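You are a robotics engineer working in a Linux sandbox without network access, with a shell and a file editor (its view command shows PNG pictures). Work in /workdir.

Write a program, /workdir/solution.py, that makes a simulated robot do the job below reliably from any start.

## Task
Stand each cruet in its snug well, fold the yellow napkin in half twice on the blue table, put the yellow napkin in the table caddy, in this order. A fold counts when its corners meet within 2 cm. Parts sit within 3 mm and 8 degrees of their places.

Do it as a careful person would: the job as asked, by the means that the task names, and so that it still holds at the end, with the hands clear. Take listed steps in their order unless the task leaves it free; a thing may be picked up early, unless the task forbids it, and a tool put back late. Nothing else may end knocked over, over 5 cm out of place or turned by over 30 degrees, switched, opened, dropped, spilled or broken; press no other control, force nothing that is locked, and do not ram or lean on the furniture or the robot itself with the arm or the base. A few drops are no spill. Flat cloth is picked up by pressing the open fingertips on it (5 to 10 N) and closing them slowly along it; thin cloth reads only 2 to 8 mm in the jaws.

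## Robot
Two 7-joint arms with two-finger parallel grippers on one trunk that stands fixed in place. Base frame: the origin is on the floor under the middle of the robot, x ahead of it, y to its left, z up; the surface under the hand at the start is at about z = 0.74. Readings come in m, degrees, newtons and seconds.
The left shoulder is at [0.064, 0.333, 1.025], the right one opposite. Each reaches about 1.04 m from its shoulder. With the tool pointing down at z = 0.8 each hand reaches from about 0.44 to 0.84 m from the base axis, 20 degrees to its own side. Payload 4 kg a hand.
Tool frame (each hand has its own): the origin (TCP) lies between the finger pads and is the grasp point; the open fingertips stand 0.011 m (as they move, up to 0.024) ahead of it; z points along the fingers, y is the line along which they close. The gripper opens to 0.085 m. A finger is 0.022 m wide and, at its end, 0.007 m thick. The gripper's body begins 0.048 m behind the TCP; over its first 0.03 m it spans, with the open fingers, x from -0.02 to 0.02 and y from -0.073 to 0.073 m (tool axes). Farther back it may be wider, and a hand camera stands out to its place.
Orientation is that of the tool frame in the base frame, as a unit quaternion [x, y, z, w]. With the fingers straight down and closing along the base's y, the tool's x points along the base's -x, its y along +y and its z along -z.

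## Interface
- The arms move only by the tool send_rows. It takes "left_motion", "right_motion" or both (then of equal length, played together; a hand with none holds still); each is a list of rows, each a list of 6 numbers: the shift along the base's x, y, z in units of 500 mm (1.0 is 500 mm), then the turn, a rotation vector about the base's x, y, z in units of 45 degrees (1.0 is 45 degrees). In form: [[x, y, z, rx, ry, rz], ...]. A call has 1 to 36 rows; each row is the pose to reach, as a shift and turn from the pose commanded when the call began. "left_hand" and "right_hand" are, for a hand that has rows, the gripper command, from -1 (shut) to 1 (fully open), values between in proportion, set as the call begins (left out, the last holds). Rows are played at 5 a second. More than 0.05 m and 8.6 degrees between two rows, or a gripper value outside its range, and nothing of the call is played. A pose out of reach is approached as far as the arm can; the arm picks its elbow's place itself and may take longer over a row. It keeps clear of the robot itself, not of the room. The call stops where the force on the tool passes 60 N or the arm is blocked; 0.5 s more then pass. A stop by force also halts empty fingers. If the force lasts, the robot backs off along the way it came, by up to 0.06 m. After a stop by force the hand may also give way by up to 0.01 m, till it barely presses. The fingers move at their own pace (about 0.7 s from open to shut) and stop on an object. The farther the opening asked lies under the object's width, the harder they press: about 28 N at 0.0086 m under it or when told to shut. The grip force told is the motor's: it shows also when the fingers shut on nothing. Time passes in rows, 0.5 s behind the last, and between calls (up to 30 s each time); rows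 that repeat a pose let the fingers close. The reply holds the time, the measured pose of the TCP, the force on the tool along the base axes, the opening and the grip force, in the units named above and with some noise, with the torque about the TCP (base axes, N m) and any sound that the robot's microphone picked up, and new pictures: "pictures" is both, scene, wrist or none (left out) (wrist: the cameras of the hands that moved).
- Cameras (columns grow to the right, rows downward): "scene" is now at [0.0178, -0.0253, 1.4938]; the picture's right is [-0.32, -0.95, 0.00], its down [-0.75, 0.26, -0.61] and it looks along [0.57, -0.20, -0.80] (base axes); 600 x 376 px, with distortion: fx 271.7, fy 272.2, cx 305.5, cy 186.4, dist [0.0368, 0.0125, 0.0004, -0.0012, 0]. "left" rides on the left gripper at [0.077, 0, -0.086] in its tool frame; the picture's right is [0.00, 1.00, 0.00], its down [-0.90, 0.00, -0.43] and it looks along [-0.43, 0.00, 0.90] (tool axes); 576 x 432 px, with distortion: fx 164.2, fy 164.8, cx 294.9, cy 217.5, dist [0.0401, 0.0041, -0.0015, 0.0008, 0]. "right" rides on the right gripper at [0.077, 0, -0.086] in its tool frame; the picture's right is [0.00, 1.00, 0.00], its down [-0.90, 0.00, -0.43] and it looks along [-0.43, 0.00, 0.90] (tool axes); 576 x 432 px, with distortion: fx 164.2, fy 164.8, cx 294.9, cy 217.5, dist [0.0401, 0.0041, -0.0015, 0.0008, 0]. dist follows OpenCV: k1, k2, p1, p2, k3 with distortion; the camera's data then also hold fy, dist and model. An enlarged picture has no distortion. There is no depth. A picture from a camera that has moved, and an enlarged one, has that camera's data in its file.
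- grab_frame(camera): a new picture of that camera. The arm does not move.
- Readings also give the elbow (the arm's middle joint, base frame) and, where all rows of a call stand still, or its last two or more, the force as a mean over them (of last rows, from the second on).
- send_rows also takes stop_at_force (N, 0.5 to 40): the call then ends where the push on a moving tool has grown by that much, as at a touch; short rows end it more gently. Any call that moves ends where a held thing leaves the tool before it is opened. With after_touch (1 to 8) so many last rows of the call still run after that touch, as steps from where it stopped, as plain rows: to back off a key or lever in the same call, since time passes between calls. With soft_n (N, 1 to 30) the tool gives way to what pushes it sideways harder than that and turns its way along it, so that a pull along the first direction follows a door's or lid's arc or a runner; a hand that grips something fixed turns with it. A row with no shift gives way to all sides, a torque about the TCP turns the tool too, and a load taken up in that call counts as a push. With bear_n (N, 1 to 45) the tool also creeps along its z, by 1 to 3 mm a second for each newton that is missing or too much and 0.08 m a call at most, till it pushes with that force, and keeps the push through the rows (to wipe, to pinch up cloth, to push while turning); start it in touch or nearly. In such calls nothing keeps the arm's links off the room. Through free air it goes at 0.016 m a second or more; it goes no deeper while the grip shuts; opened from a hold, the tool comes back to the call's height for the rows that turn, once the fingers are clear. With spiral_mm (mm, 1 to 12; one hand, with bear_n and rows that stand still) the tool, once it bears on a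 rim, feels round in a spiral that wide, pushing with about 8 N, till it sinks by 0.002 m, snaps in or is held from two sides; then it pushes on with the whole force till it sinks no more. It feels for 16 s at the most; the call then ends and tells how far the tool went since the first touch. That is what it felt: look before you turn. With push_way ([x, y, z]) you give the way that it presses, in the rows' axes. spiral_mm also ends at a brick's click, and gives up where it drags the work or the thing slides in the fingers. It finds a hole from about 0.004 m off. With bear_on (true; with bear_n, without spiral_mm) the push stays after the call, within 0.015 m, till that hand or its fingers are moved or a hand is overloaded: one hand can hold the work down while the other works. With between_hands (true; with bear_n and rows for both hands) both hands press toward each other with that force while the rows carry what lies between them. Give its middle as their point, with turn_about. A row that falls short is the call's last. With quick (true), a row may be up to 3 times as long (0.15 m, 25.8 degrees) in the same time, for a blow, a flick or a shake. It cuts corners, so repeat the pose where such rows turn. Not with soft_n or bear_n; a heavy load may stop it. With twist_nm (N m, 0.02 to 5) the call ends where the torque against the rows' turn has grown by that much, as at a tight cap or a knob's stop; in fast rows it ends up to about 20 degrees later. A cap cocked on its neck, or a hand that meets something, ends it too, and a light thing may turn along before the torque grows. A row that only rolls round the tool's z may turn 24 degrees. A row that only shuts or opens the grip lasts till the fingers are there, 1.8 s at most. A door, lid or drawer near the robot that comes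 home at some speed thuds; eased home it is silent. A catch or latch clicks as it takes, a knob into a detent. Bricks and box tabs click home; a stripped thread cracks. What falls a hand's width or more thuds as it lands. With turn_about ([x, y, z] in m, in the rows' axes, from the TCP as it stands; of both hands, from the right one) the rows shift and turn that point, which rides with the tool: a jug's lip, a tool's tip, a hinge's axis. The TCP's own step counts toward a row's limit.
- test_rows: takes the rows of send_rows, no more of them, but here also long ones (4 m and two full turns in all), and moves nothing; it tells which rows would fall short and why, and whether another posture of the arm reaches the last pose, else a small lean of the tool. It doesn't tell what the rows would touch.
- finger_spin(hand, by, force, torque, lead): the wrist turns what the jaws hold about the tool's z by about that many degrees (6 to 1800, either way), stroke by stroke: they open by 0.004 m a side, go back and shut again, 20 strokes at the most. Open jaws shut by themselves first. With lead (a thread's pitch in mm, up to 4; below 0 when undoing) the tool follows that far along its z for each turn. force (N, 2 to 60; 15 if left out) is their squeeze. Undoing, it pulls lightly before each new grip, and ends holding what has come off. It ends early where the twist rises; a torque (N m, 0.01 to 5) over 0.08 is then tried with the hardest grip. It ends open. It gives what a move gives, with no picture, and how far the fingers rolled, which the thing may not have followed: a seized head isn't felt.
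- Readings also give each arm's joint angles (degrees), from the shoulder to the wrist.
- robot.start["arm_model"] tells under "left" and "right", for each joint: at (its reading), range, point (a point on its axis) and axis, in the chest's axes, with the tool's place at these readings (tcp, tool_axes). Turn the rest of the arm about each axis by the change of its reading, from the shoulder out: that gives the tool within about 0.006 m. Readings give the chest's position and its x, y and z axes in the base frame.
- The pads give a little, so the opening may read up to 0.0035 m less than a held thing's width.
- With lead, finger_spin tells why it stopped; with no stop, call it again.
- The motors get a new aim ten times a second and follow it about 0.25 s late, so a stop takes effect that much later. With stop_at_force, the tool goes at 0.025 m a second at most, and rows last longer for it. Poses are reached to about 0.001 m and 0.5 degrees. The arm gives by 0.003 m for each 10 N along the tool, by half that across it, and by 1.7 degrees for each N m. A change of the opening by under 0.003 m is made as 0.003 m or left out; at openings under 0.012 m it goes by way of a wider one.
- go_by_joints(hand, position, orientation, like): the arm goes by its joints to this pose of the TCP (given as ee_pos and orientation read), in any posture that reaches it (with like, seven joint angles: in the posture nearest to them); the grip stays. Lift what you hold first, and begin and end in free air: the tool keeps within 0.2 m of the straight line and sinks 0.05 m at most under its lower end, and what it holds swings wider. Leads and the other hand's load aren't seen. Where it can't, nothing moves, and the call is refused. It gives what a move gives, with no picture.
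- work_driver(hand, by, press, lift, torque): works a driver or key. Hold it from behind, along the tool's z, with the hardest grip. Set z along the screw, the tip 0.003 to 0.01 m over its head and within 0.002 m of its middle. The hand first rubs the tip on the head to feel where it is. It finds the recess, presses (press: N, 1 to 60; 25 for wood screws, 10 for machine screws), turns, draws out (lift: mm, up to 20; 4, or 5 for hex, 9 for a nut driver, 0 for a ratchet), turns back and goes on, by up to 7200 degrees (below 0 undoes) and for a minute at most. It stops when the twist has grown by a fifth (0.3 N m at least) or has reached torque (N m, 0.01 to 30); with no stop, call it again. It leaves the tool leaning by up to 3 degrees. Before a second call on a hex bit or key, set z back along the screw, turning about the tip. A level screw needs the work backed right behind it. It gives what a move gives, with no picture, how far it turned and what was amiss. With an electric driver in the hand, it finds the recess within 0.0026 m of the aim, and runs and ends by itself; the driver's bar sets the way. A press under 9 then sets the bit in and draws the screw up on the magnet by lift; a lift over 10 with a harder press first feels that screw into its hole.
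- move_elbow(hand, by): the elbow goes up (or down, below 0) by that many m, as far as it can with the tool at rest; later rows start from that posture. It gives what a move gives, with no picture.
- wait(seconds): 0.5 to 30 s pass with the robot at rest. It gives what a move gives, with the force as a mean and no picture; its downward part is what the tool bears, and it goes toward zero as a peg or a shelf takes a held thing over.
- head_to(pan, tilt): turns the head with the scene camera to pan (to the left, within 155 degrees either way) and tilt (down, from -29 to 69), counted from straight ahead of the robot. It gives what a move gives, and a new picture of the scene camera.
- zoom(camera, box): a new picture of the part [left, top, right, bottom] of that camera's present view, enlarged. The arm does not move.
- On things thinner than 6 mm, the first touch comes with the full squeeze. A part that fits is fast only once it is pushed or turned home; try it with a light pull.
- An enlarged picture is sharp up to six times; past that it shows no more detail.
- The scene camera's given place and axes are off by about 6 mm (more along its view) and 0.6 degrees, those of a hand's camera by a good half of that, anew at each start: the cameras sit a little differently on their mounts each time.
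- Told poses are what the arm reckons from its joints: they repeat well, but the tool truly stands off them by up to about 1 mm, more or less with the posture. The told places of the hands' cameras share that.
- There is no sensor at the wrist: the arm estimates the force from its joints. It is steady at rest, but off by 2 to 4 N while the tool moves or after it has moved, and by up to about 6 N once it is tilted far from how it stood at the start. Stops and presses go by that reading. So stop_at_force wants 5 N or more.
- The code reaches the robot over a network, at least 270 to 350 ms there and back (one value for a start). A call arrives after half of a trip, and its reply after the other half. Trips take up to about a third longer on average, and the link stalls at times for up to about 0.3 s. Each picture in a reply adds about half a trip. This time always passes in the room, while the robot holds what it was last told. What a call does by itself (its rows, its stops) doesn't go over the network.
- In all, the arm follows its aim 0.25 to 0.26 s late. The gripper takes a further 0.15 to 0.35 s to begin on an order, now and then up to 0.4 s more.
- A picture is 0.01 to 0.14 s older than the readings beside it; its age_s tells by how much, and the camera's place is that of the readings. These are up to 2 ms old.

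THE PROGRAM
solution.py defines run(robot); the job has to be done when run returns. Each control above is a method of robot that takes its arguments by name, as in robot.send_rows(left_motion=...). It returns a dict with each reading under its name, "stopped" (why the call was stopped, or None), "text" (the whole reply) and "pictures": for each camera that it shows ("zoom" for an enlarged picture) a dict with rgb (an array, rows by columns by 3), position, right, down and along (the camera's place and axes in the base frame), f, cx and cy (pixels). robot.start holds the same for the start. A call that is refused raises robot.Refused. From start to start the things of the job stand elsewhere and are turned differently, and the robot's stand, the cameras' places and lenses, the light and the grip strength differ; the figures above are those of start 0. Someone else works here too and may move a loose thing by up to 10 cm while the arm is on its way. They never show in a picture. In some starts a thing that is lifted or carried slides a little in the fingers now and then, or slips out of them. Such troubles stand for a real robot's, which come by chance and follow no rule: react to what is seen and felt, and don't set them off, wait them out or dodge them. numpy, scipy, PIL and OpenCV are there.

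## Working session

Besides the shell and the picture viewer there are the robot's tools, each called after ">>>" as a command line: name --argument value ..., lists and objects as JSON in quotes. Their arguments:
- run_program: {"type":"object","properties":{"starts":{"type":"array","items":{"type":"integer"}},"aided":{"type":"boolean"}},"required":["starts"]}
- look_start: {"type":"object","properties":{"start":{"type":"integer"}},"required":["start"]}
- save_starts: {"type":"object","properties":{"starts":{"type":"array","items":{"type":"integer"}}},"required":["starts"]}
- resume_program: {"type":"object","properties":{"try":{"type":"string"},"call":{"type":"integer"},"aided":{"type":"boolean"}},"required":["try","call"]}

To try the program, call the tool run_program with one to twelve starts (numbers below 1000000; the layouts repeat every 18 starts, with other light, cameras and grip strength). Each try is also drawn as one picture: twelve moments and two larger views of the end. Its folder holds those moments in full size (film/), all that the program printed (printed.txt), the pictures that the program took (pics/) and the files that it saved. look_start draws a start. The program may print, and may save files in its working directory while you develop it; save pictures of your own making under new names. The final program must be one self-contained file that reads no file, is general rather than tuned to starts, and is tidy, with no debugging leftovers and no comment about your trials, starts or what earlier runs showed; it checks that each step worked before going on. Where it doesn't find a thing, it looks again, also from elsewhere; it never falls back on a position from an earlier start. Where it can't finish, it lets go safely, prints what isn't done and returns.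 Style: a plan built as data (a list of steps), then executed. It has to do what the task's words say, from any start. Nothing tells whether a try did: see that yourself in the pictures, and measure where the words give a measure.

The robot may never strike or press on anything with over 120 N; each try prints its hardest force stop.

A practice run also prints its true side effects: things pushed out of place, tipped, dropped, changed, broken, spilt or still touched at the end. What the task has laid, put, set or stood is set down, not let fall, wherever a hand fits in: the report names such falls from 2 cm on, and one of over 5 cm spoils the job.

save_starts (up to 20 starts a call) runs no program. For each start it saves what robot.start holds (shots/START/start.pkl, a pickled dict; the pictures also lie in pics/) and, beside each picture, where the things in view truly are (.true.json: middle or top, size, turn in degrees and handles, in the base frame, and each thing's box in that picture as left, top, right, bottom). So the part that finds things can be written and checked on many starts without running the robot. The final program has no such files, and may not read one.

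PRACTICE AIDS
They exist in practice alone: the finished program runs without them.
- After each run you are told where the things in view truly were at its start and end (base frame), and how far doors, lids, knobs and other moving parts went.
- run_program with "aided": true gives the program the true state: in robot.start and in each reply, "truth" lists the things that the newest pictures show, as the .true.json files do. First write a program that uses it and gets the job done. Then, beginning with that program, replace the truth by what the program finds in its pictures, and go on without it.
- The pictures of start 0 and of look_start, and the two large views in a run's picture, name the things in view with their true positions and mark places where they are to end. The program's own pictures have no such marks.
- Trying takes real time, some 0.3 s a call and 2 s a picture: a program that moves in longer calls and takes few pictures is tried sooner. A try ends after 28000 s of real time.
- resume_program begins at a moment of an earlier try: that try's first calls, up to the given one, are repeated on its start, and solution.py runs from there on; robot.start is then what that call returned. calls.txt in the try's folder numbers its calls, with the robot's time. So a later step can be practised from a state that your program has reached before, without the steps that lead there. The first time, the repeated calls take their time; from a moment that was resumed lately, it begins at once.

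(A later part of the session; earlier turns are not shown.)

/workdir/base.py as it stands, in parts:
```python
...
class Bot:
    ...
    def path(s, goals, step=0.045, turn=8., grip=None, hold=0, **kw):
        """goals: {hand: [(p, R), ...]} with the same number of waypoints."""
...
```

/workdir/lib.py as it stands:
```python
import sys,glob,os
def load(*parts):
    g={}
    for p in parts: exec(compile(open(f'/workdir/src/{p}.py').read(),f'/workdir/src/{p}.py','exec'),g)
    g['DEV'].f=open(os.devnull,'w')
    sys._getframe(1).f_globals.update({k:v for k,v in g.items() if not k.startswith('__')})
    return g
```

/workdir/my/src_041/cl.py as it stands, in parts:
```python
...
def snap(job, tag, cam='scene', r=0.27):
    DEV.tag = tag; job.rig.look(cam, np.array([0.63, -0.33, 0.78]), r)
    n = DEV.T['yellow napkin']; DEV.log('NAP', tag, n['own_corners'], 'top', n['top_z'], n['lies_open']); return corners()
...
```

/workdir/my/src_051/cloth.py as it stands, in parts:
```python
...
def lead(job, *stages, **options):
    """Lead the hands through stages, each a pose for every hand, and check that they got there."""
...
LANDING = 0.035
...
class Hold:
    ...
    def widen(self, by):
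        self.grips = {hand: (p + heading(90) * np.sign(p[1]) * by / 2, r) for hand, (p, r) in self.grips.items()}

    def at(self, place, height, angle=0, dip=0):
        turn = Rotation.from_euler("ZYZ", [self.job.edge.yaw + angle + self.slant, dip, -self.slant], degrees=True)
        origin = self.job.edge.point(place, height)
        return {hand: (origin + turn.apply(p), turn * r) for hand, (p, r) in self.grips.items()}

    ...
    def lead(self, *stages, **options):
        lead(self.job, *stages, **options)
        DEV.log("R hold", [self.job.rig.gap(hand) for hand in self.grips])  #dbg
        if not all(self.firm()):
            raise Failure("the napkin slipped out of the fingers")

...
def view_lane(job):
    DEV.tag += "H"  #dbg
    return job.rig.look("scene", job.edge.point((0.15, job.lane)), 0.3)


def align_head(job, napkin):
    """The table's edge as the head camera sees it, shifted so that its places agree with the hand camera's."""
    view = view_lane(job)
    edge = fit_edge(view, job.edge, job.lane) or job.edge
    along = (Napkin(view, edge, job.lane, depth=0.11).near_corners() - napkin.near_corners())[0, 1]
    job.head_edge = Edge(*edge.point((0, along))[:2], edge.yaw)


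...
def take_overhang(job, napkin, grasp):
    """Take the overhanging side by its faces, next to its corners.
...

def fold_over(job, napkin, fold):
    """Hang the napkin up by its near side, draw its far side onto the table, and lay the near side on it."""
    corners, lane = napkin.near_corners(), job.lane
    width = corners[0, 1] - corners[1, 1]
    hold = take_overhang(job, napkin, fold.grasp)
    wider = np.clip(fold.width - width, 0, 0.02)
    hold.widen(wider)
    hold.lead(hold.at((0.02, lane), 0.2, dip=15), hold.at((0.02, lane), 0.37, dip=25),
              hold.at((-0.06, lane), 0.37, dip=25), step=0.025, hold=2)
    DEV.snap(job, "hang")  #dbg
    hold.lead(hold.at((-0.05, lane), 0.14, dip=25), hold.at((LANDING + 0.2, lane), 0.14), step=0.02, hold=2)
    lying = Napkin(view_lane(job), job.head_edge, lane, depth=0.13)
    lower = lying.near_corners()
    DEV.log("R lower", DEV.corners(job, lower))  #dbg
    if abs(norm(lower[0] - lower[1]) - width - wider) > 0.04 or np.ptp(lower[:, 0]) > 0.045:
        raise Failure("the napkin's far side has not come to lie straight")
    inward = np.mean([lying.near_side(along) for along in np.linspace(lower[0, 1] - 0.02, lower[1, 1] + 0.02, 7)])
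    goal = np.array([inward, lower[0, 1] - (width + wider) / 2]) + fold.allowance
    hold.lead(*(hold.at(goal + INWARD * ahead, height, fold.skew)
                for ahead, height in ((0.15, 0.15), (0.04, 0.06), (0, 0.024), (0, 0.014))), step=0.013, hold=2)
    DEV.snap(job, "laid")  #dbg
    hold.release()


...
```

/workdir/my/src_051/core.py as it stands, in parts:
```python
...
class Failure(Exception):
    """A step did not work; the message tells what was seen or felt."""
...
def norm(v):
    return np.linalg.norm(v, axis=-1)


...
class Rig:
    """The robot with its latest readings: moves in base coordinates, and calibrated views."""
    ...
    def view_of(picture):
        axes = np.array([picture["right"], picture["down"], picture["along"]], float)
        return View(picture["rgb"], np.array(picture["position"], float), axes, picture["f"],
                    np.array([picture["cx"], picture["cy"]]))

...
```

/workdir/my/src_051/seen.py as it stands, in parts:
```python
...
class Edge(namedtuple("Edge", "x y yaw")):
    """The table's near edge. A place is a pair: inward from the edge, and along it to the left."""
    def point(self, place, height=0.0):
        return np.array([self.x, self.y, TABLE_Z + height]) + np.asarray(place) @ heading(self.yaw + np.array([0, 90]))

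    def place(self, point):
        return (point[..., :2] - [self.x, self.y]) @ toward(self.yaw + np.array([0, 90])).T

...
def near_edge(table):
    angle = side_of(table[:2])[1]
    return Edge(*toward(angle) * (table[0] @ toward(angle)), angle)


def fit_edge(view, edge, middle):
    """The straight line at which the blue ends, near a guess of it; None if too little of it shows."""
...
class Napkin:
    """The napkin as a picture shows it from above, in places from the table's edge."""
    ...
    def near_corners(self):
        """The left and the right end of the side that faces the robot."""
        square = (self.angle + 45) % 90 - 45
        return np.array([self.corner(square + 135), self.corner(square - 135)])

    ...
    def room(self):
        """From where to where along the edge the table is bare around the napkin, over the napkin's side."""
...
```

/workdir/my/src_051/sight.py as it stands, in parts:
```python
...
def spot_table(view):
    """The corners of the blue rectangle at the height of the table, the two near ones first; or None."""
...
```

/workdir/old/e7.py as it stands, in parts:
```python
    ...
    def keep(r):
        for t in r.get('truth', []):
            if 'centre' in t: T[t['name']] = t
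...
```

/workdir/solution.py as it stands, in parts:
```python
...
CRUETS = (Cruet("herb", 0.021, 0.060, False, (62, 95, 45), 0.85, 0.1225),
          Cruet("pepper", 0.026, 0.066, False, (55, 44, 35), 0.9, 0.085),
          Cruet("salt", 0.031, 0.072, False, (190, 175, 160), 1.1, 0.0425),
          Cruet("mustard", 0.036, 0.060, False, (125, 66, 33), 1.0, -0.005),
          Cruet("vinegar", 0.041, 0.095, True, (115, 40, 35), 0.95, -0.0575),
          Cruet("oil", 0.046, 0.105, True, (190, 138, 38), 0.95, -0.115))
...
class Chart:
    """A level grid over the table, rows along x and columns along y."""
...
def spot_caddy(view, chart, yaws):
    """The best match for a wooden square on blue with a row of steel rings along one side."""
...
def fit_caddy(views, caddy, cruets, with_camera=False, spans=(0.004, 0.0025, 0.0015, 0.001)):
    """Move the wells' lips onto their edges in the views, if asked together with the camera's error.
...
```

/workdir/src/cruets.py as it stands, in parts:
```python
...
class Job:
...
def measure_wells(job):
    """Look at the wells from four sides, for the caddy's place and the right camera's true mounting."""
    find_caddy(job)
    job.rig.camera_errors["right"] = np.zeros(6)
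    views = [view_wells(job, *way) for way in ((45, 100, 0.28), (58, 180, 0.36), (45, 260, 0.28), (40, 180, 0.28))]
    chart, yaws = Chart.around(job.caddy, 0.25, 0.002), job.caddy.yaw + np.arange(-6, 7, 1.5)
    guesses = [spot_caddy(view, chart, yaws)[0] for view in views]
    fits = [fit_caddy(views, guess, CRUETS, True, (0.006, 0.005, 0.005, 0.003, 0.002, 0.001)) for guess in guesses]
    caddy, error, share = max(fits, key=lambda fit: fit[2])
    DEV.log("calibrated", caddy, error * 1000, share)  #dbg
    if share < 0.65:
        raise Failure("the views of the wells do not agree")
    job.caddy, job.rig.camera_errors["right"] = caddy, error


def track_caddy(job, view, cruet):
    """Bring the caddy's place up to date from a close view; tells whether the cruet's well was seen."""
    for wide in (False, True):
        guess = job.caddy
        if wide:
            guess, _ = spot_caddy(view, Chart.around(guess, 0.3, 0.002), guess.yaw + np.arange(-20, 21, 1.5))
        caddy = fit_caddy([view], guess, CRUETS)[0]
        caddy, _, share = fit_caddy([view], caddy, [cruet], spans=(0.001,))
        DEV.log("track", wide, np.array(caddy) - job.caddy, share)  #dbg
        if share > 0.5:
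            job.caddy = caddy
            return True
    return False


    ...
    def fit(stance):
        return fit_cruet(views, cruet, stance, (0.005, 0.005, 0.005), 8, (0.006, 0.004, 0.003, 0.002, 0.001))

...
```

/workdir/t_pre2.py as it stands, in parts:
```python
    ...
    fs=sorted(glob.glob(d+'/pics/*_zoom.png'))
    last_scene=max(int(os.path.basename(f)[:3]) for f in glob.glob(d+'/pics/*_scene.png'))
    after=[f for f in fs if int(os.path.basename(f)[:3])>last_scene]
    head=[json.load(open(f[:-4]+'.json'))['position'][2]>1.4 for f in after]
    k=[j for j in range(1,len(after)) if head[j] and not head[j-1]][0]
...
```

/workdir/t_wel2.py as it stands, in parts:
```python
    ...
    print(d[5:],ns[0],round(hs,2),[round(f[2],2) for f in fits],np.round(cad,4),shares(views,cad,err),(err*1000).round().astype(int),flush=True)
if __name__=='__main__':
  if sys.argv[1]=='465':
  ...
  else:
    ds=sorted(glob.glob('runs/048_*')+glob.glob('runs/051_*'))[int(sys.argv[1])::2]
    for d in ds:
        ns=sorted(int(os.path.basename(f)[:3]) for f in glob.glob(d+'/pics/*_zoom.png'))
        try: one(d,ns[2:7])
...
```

```bash
cd /workdir; cat > t_aim.py <<'E'
from t_wel2 import *
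import t_wel2
g=load('core','dev','sight','seen','cruets','cloth')
g['DEV'].napkin=lambda n:None
def pv(f):
    j=json.load(open(f[:-4]+'.json')); j['rgb']=np.array(Image.open(f).convert('RGB')); return Rig.view_of(j)
def groups(d):
    fs=sorted(glob.glob(d+'/pics/*_zoom.png'))
    last_scene=max(int(os.path.basename(f)[:3]) for f in glob.glob(d+'/pics/*_scene.png'))
    after=[f for f in fs if int(os.path.basename(f)[:3])>last_scene]
    head=[json.load(open(f[:-4]+'.json'))['position'][2]>1.4 for f in after]
    return fs,after,[k for k in range(1,len(after)-3) if not head[k-1] and all(head[k:k+3])]
def analyse(d,keep=None):
    fs,after,ks=groups(d)
    table=spot_table(pv(fs[2])); edge=near_edge(table)
    for k in ks:
        hv,h1,h3,nxt=pv(after[k-1]),pv(after[k]),pv(after[k+2]),pv(after[k+3])
        lane=edge.place(hv.origin)[1]
        e=edge
        for _ in range(2): e=fit_edge(hv,e,lane) or e
        lane=e.place(hv.origin)[1]
        nap=Napkin(hv,e,lane); c=nap.near_corners(); right,left=nap.room()
        he=fit_edge(h1,e,lane) or e
        n1=Napkin(h1,he,lane,depth=0.11); al=(n1.near_corners()-c)[0,1]; ar=(n1.near_corners()-c)[1,1]
        head_edge=Edge(*he.point((0,al))[:2],he.yaw)
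        ly=Napkin(h3,head_edge,lane,depth=0.13); lo=ly.near_corners()
        try: fin=Napkin(nxt,e,lane).near_corners()
        except Exception: fin=np.zeros((2,2))
        mm=lambda x:np.round(np.array(x)*1000).astype(int).tolist()
        print(d[-3:],os.path.basename(after[k])[:3],'room',mm([right-lane,left-lane]),'c',mm(c[:,1]-lane),'align',mm([al,ar]),'lower',mm(lo-[0,lane]),'gap',mm(left-lo[0,1]),'final',mm(fin[:,1]-lane),flush=True)
        if keep is not None: keep.append((nap,n1,ly,lo))
if __name__=='__main__':
    for d in sorted(glob.glob('runs/048_*')+glob.glob('runs/051_*'))[int(sys.argv[1])::2]:
        try: analyse(d)
        except Exception as ex: print(d,repr(ex))
E
export OMP_NUM_THREADS=1 OPENBLAS_NUM_THREADS=1; (python t_aim.py 0 > my/w0.txt 2>&1 &) ; python t_aim.py 1 > my/w1.txt 2>&1; sleep 3; sort my/w0.txt my/w1.txt | head -70
```

```text
442 254 room [-193, 183] c [162, -174] align [2, -1] lower [[47, 187], [14, -151]] gap -4 final [189, -149]
442 295 room [-193, 183] c [81, -85] align [3, -1] lower [[60, 96], [61, -81]] gap 87 final [95, -78]
443 232 room [-233, 199] c [164, -164] align [-1, -7] lower [[30, 151], [60, -181]] gap 48 final [159, -171]
443 273 room [-232, 200] c [86, -75] align [-4, -12] lower [[50, 101], [58, -76]] gap 99 final [101, -68]
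444 515 room [-176, 185] c [173, -164] align [-7, -2] lower [[47, 176], [55, -157]] gap 9 final [184, -155]
444 554 room [-178, 183] c [89, -77] align [-7, -9] lower [[52, 107], [53, -67]] gap 76 final [104, -67]
445 258 room [-215, 204] c [166, -164] align [6, 6] lower [[28, 153], [64, -181]] gap 51 final [160, -176]
445 299 room [-215, 204] c [87, -78] align [5, 1] lower [[55, 107], [59, -67]] gap 97 final [106, -64]
446 224 room [-200, 198] c [168, -170] align [4, 6] lower [[27, 150], [63, -182]] gap 48 final [155, -182]
446 265 room [-200, 198] c [86, -82] align [2, 1] lower [[55, 129], [45, -44]] gap 69 final [126, -44]
447 220 room [-236, 207] c [169, -168] align [-5, -3] lower [[20, 176], [28, -163]] gap 31 final [181, -159]
447 262 room [-235, 208] c [89, -77] align [-6, -4] lower [[56, 110], [56, -65]] gap 98 final [106, -65]
448 262 room [-219, 207] c [170, -170] align [-13, -4] lower [[46, 194], [34, -139]] gap 13 final [200, -144]
448 303 room [-218, 208] c [88, -82] align [-12, -5] lower [[52, 108], [57, -66]] gap 100 final [103, -71]
449 245 room [-228, 204] c [167, -175] align [3, 11] lower [[45, 167], [58, -162]] gap 37 final [175, -167]
449 286 room [-229, 204] c [83, -85] align [4, 5] lower [[52, 109], [53, -67]] gap 95 final [110, -63]
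450 324 room [-199, 197] c [164, -167] align [3, -3] lower [[53, 184], [40, -152]] gap 13 final [193, -141]
450 365 room [-199, 198] c [83, -78] align [-1, -4] lower [[52, 93], [55, -81]] gap 105 final [90, -77]
451 221 room [-211, 208] c [171, -163] align [-5, -5] lower [[24, 174], [30, -163]] gap 34 final [183, -158]
451 262 room [-213, 206] c [88, -77] align [-6, -6] lower [[56, 107], [55, -68]] gap 99 final [103, -65]
452 253 room [-219, 202] c [167, -164] align [4, -3] lower [[46, 181], [26, -154]] gap 21 final [186, -146]
452 294 room [-220, 201] c [84, -77] align [0, -2] lower [[53, 93], [61, -86]] gap 108 final [89, -77]
453 245 room [-199, 200] c [170, -169] align [-3, 0] lower [[52, 196], [30, -139]] gap 4 final [202, -136]
453 286 room [-198, 201] c [88, -79] align [-4, -7] lower [[49, 107], [50, -68]] gap 94 final [100, -73]
457 248 room [-212, 200] c [164, -165] align [-2, -5] lower [[27, 171], [32, -162]] gap 29 final [176, -157]
457 289 room [-212, 201] c [87, -76] align [-4, -6] lower [[51, 96], [56, -78]] gap 105 final [90, -76]
458 234 room [-179, 202] c [169, -171] align [13, 17] lower [[44, 167], [48, -166]] gap 35 final [176, -167]
458 276 room [-179, 203] c [87, -78] align [11, 10] lower [[57, 108], [57, -67]] gap 95 final [104, -67]
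459 230 room [-247, 208] c [174, -163] align [-14, -11] lower [[19, 176], [31, -161]] gap 32 final [182, -158]
459 271 room [-249, 206] c [88, -77] align [-13, -13] lower [[59, 114], [56, -58]] gap 92 final [114, -55]
460 275 room [-184, 192] c [168, -163] align [-11, -15] lower [[52, 179], [23, -157]] gap 13 final [183, -148]
460 316 room [-185, 191] c [90, -77] align [-16, -22] lower [[67, 92], [69, -85]] gap 99 final [87, -88]
461 218 room [-238, 206] c [169, -170] align [-3, -2] lower [[44, 171], [62, -167]] gap 35 final [179, -161]
461 259 room [-239, 206] c [85, -81] align [-4, -9] lower [[47, 108], [50, -71]] gap 98 final [106, -67]
462 225 room [-183, 184] c [169, -168] align [1, 5] lower [[51, 187], [42, -146]] gap -3 final [168, -170]
462 288 room [-183, 185] c [170, -168] align [1, 5] lower [[53, 173], [62, -163]] gap 12 final [181, -162]
462 329 room [-184, 183] c [86, -81] align [1, -1] lower [[54, 102], [50, -100]] gap 81 final [95, -100]
463 223 room [-214, 202] c [162, -163] align [3, -1] lower [[43, 165], [62, -168]] gap 37 final [173, -159]
463 264 room [-216, 201] c [85, -78] align [0, -6] lower [[53, 109], [57, -67]] gap 92 final [105, -62]
464 220 room [-190, 198] c [167, -165] align [2, -3] lower [[16, 166], [23, -168]] gap 32 final [170, -159]
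464 269 room [-190, 199] c [88, -74] align [0, -4] lower [[55, 113], [46, -61]] gap 86 final [111, -60]
465 274 room [-232, 213] c [176, -166] align [4, 10] lower [[45, 197], [42, -140]] gap 16 final [203, -139]
465 315 room [-232, 213] c [92, -75] align [5, 7] lower [[46, 104], [49, -67]] gap 109 final [101, -74]
466 223 room [-214, 204] c [166, -163] align [4, 4] lower [[49, 190], [37, -142]] gap 14 final [197, -140]
466 265 room [-215, 203] c [85, -79] align [2, 4] lower [[62, 90], [71, -86]] gap 113 final [88, -81]
467 228 room [-214, 203] c [167, -162] align [4, -1] lower [[44, 186], [32, -147]] gap 17 final [192, -139]
467 270 room [-214, 203] c [86, -74] align [3, -1] lower [[52, 97], [57, -75]] gap 106 final [96, -72]
468 221 room [-194, 200] c [166, -162] align [-5, -15] lower [[51, 188], [35, -152]] gap 12 final [198, -136]
468 263 room [-194, 200] c [87, -74] align [-8, -13] lower [[58, 102], [60, -75]] gap 98 final [100, -65]
```

```bash
cd /workdir; python - <<'E'
import glob,os,time,collections
g=collections.defaultdict(list)
for d in glob.glob('runs/0[45]*'):
    try:
        fs=glob.glob(d+'/pics/*')
        t0=min(map(os.path.getmtime,fs)); t1=max(map(os.path.getmtime,fs))
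        rt=float(open(d+'/calls.txt').read().split('\n')[-2].split()[1])
        g[d[5:8]].append((t0,t1,rt))
    except Exception as e: pass
for k in sorted(g):
    v=g[k]; f=lambda t:time.strftime('%H:%M',time.gmtime(t))
    print(k,len(v),f(min(x[0] for x in v)),f(max(x[1] for x in v)),[int(x[2]) for x in v])
E
cat src/x11.py
```

```text
040 12 00:00 00:00 [462, 481, 465, 482, 450, 452, 471, 488, 453, 456, 496, 462]
041 4 00:00 00:00 [782, 733, 2135, 736]
042 1 00:00 00:00 [333]
043 12 00:00 00:00 [775, 703, 804, 873, 752, 1077, 722, 556, 800, 762, 791, 826]
044 8 00:00 00:00 [657, 819, 587, 658, 1966, 798, 737, 651]
046 1 00:00 00:00 [1090]
047 4 00:00 00:00 [495, 523, 521, 492]
048 12 00:00 00:00 [787, 774, 811, 772, 794, 729, 825, 816, 831, 748, 2176, 974]
049 5 00:00 00:00 [475, 509, 464, 453, 418]
050 4 00:00 00:00 [753, 594, 451, 480]
051 12 00:00 00:00 [759, 714, 881, 709, 752, 842, 741, 797, 705, 693, 795, 732]
052 1 00:00 00:00 [489]


def fake_seated(job):
    job.stances = {c: None for c in CRUETS}; job.seated = set(CRUETS)
def build_plan():
    return [Step("table", find_table, (), 2), Step("wells", measure_wells, (), 3), Step("fake", fake_seated, (), 1),
        Step("find the napkin", find_napkin, (), 3),
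        Step("fold the napkin in half", fold_once, (), 4),
        Step("check the first fold", check_fold, (FIRST_FOLD,), 2),
        Step("turn the folded napkin", turn_strip, (), 3),
        Step("fold the napkin in half again", fold_again, (), 4),
        Step("check the second fold", check_fold, (SECOND_FOLD,), 2),
        Step("put the napkin in the caddy", put_in_caddy, (), 4),
        Step("check the napkin in the caddy", check_caddy, (), 2)]
```

```bash
cd /workdir; python - <<'E'
p='src/cloth.py'; s=open(p).read()
old=s[s.index('def fold_over('):s.index("    inward = np.mean([lying.near_side")]
new='''def land_far_side(job, hold, limit):
    """Hang the napkin up and draw its far side over the edge onto the table; once more if it lands beyond `limit`."""
    along = job.lane
    for _ in range(2):
        hold.lead(hold.at((0.02, along), 0.37, dip=25), hold.at((-0.06, along), 0.37, dip=25), step=0.025, hold=2)
        DEV.snap(job, "hang")  #dbg
        hold.lead(hold.at((-0.05, along), 0.14, dip=25), hold.at((LANDING + 0.2, along), 0.14), step=0.02, hold=2)
        lying = Napkin(view_lane(job), job.head_edge, job.lane, depth=0.13)
        beyond = lying.near_corners()[0, 1] - limit
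        DEV.log("R landed", DEV.mm([along - job.lane, beyond]), DEV.mm(lying.near_corners() - [0, job.lane]))  #dbg
        if beyond < 0:
            break
        along -= min(beyond + 0.012, 0.03)
    return lying


def fold_over(job, napkin, fold):
    """Take the napkin by its near side, land its far side where the hands have room, and lay the near side on it."""
    corners = napkin.near_corners()
    width = corners[0, 1] - corners[1, 1]
    hold = take_overhang(job, napkin, fold.grasp)
    wider = np.clip(fold.width - width, 0, 0.02)
    hold.widen(wider)
    lying = land_far_side(job, hold, napkin.room()[1] - 0.008)
    lower = lying.near_corners()
    DEV.log("R lower", DEV.corners(job, lower))  #dbg
    if abs(norm(lower[0] - lower[1]) - width - wider) > 0.04 or np.ptp(lower[:, 0]) > 0.045:
        raise Failure("the napkin's far side has not come to lie straight")
'''
print(old)
open('my/new_fold.txt','w').write(new)
E
grep -n "def follow" -A40 src/core.py | head -70; head -20 src/core.py
```

```text
def fold_over(job, napkin, fold):
    """Hang the napkin up by its near side, draw its far side onto the table, and lay the near side on it."""
    corners, lane = napkin.near_corners(), job.lane
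    width = corners[0, 1] - corners[1, 1]
    hold = take_overhang(job, napkin, fold.grasp)
    wider = np.clip(fold.width - width, 0, 0.02)
    hold.widen(wider)
    hold.lead(hold.at((0.02, lane), 0.2, dip=15), hold.at((0.02, lane), 0.37, dip=25),
              hold.at((-0.06, lane), 0.37, dip=25), step=0.025, hold=2)
    DEV.snap(job, "hang")  #dbg
    hold.lead(hold.at((-0.05, lane), 0.14, dip=25), hold.at((LANDING + 0.2, lane), 0.14), step=0.02, hold=2)
    lying = Napkin(view_lane(job), job.head_edge, lane, depth=0.13)
    lower = lying.near_corners()
    DEV.log("R lower", DEV.corners(job, lower))  #dbg
    if abs(norm(lower[0] - lower[1]) - width - wider) > 0.04 or np.ptp(lower[:, 0]) > 0.045:
        raise Failure("the napkin's far side has not come to lie straight")

224:    def follow(self, paths, step=0.04, grip=None, hold=1, **options):
225-        """Lead the hands together through their poses; returns why the robot stopped, if it did."""
226-        rows = {hand: [self.pose(hand)] for hand in paths}
227-        for goals in zip(*paths.values()):
228-            legs = [(rows[hand][-1], p - rows[hand][-1][0], (r * rows[hand][-1][1].inv()).as_rotvec())
229-                    for hand, (p, r) in zip(paths, goals)]
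230-            count = int(max(max(norm(shift) / step, np.degrees(norm(turn)) / 7) for _, shift, turn in legs)) + 1
231-            for hand, ((p, r), shift, turn) in zip(paths, legs):
232-                rows[hand] += [(p + shift * k / count, Rotation.from_rotvec(turn * k / count) * r)
233-                               for k in range(1, count + 1)]
234-        rows = {hand: poses[1:] + poses[-1:] * hold for hand, poses in rows.items()}
235-        for first in range(0, len(next(iter(rows.values()))), 36):
236-            if first and not all(self.arrived(hand, poses[first - 1], 0.01) for hand, poses in rows.items()):
237-                return "a hand fell short"
238-            arguments = dict(options)
239-            for hand, poses in rows.items():
240-                p0, r0 = self.pose(hand)
241-                arguments[hand + "_motion"] = [
242-                    np.r_[(p - p0) / 0.5, (r * r0.inv()).as_rotvec(degrees=True) / 45].tolist()
243-                    for p, r in poses[first:first + 36]]
244-                if grip is not None:
245-                    arguments[hand + "_hand"] = float(np.clip(2 * grip / FULL_GAP - 1, -1, 1))
246-            stopped = self.call("send_rows", **arguments)["stopped"]
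247-            if stopped:
248-                return stopped
249-        return None
250-
251-    def move(self, hand, *poses, **options):
252-        return self.follow({hand: poses}, **options)
253-
254-    def shift(self, hand, by, **options):
255-        p, r = self.pose(hand)
256-        return self.move(hand, (p + by, r), **options)
257-
258-    def grip(self, hand, gap):
259-        return self.shift(hand, np.zeros(3), grip=gap, hold=0)
260-
261-    def arrived(self, hand, pose, within=0.005):
262-        p, r = self.pose(hand)
263-        return norm(p - pose[0]) < within and np.degrees((r * pose[1].inv()).magnitude()) < 4
264-
"""Stand six cruets in their wells, fold the napkin in half twice and lay it in the caddy.

Lengths are in metres and angles in degrees, in the robot's base frame. A pose is a pair of a
position and a rotation. The plan is a list of steps, built in `build_plan` and worked off in `run`.
"""
from collections import namedtuple
from contextlib import suppress
from itertools import product

import cv2
import numpy as np
from scipy import ndimage
from scipy.optimize import least_squares
from scipy.spatial.transform import Rotation

TABLE_Z = 0.74
UP = np.array([0.0, 0.0, 1.0])
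HANDS = ("left", "right")
FULL_GAP = 0.085
WRIST_TO_TCP = 0.3095
```

```bash
cd /workdir; python - <<'E'
p='src/cloth.py'; s=open(p).read()
old=s[s.index('def fold_over('):s.index("    inward = np.mean([lying.near_side")]
new=open('my/new_fold.txt').read()
new=new.replace('''    along = job.lane
    for _ in range(2):
        hold.lead(hold.at((0.02, along), 0.37, dip=25), hold.at((-0.06, along), 0.37, dip=25), step=0.025, hold=2)
''','''    along = job.lane
    for lifting in ([hold.at((0.02, along), 0.2, dip=15)], []):
        hold.lead(*lifting, *(hold.at((inward, along), 0.37, dip=25) for inward in (0.02, -0.06)), step=0.025, hold=2)
''')
s=s.replace(old,new); open(p,'w').write(s)

p='src/cruets.py'; s=open(p).read()
old=s[s.index('    fits = [fit_caddy(views, guess, CRUETS, True'):s.index('def track_caddy')]
new='''    spans = (0.006, 0.005, 0.005, 0.003, 0.002, 0.001)
    for groups, least in (([views], 0.8), (combinations(views, 3), 0.65)):
        fits = [fit_caddy(group, guess, CRUETS, True, spans) for group in groups for guess in guesses]
        caddy, error, share = max(fits, key=lambda fit: fit[2])
        DEV.log("calibrated", caddy, error * 1000, share)  #dbg
        if share > least:
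            job.caddy, job.rig.camera_errors["right"] = caddy, error
            return
    raise Failure("the views of the wells do not agree")


'''
s=s.replace(old,new)
s=s.replace('''"""Look at the wells from four sides, for the caddy's place and the right camera's true mounting."""''',
 '''"""Look at the wells from four sides, for the caddy's place and the right camera's true mounting.

    One view may be left out if it does not agree with the others.
    """''')
open(p,'w').write(s)
p='src/core.py'; s=open(p).read(); s=s.replace('from itertools import product','from itertools import combinations, product'); open(p,'w').write(s)
p='src/main.py'; s=open(p).read(); s=s.replace('measure_wells, (), 3)','measure_wells, (), 4)'); open(p,'w').write(s)
E
python mk.py core sight seen cruets cloth main --final; python t_unused.py; awk 'length>120' solution.py; diff my/final_051.py solution.py
cat > t_mock.py <<'E'
import json, time, numpy as np, types, importlib.util
from PIL import Image
sp=importlib.util.spec_from_file_location('S','solution.py'); S=importlib.util.module_from_spec(sp); sp.loader.exec_module(S)
def pv(d,n):
    f=f'runs/{d}/pics/{n:03d}_zoom'; j=json.load(open(f+'.json')); j['rgb']=np.array(Image.open(f+'.png').convert('RGB')); return S.Rig.view_of(j)
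for d,ns in (('051_start465',(9,13,17,21,26)),('051_start462',(9,13,17,21,26))):
    views=iter([pv(d,n) for n in ns[1:]])
    job=types.SimpleNamespace(rig=types.SimpleNamespace(camera_errors={}))
    job.caddy=S.spot_caddy(pv(d,ns[0]),S.Chart((0.3,-0.9),(1.1,0.5),0.003),np.arange(0,360,3))[0]
    S.find_caddy=lambda j:None; S.view_wells=lambda j,*a:next(views)
    t=time.time(); S.measure_wells(job); print(np.round(job.caddy,4),(job.rig.camera_errors['right']*1000).round(1),round(time.time()-t,1))
d='051_start462'; e=S.near_edge(S.spot_table(pv(d,9))); hv=pv(d,224); lane=e.place(hv.origin)[1]
e=S.fit_edge(hv,e,lane); lane=e.place(hv.origin)[1]; nap=S.Napkin(hv,e,lane)
job=types.SimpleNamespace(edge=e,lane=lane)
heads=iter([pv(d,n) for n in (225,241,303)]); S.view_lane=lambda j:next(heads); S.align_head(job,nap)
class H:
    def widen(s,by): print('widen',round(by,4))
    def at(s,place,height,angle=0,dip=0): return (round(float(place[0]),3),round(float(place[1]-lane),3),height,angle,dip)
    def lead(s,*st,**o): print(st,o)
    def release(s): print('release')
S.take_overhang=lambda *a:H(); S.fold_over(job,nap,S.FIRST_FOLD)
E
python t_mock.py 2>&1 | tail -20
```

```text
unused ['__init__']
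attrs []
8c8
< from itertools import product
---
> from itertools import combinations, product
961c961,964
<     """Look at the wells from four sides, for the caddy's place and the right camera's true mounting."""
---
>     """Look at the wells from four sides, for the caddy's place and the right camera's true mounting.
> 
>     One view may be left out if it does not agree with the others.
>     """
967,971c970,977
<     fits = [fit_caddy(views, guess, CRUETS, True, (0.006, 0.005, 0.005, 0.003, 0.002, 0.001)) for guess in guesses]
<     caddy, error, share = max(fits, key=lambda fit: fit[2])
<     if share < 0.65:
<         raise Failure("the views of the wells do not agree")
<     job.caddy, job.rig.camera_errors["right"] = caddy, error
---
>     spans = (0.006, 0.005, 0.005, 0.003, 0.002, 0.001)
>     for groups, least in (([views], 0.8), (combinations(views, 3), 0.65)):
>         fits = [fit_caddy(group, guess, CRUETS, True, spans) for group in groups for guess in guesses]
>         caddy, error, share = max(fits, key=lambda fit: fit[2])
>         if share > least:
>             job.caddy, job.rig.camera_errors["right"] = caddy, error
>             return
>     raise Failure("the views of the wells do not agree")
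1809a1816,1829
> def land_far_side(job, hold, limit):
>     """Hang the napkin up and draw its far side over the edge onto the table; once more if it lands beyond `limit`."""
>     along = job.lane
>     for lifting in ([hold.at((0.02, along), 0.2, dip=15)], []):
>         hold.lead(*lifting, *(hold.at((inward, along), 0.37, dip=25) for inward in (0.02, -0.06)), step=0.025, hold=2)
>         hold.lead(hold.at((-0.05, along), 0.14, dip=25), hold.at((LANDING + 0.2, along), 0.14), step=0.02, hold=2)
>         lying = Napkin(view_lane(job), job.head_edge, job.lane, depth=0.13)
>         beyond = lying.near_corners()[0, 1] - limit
>         if beyond < 0:
>             break
>         along -= min(beyond + 0.012, 0.03)
>     return lying
> 
> 
1811,1812c1831,1832
<     """Hang the napkin up by its near side, draw its far side onto the table, and lay the near side on it."""
<     corners, lane = napkin.near_corners(), job.lane
---
>     """Take the napkin by its near side, land its far side where the hands have room, and lay the near side on it."""
>     corners = napkin.near_corners()
1817,1820c1837
<     hold.lead(hold.at((0.02, lane), 0.2, dip=15), hold.at((0.02, lane), 0.37, dip=25),
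<               hold.at((-0.06, lane), 0.37, dip=25), step=0.025, hold=2)
<     hold.lead(hold.at((-0.05, lane), 0.14, dip=25), hold.at((LANDING + 0.2, lane), 0.14), step=0.02, hold=2)
<     lying = Napkin(view_lane(job), job.head_edge, lane, depth=0.13)
---
>     lying = land_far_side(job, hold, napkin.room()[1] - 0.008)
1940c1957
<         Step("find the caddy and its wells", measure_wells, (), 3),
---
>         Step("find the caddy and its wells", measure_wells, (), 4),
[6.16100e-01 7.55000e-02 8.21593e+01] [  0.   -3.    3.    6.8  -4.7 -11.8] 7.8
[ 6.129000e-01 -1.510000e-02  2.683632e+02] [ 0.4 -1.  -0.2 -2.7  1.5 -7.5] 1.9
widen 0.0007
((0.02, 0.0, 0.2, 0, 15), (0.02, 0.0, 0.37, 0, 25), (-0.06, 0.0, 0.37, 0, 25)) {'step': 0.025, 'hold': 2}
((-0.05, 0.0, 0.14, 0, 25), (0.235, 0.0, 0.14, 0, 0)) {'step': 0.02, 'hold': 2}
((0.02, -0.023, 0.37, 0, 25), (-0.06, -0.023, 0.37, 0, 25)) {'step': 0.025, 'hold': 2}
((-0.05, -0.023, 0.14, 0, 25), (0.235, -0.023, 0.14, 0, 0)) {'step': 0.02, 'hold': 2}
((0.201, 0.01, 0.15, 3.0, 0), (0.091, 0.01, 0.06, 3.0, 0), (0.051, 0.01, 0.024, 3.0, 0), (0.051, 0.01, 0.014, 3.0, 0)) {'step': 0.013, 'hold': 2}
release
```

```bash
cd /workdir; cp solution.py my/final_053.py; mkdir -p my/src_053; cp src/{core,sight,seen,cruets,cloth,main}.py my/src_053/; python -m py_compile solution.py && echo ok
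```

```text
ok
```

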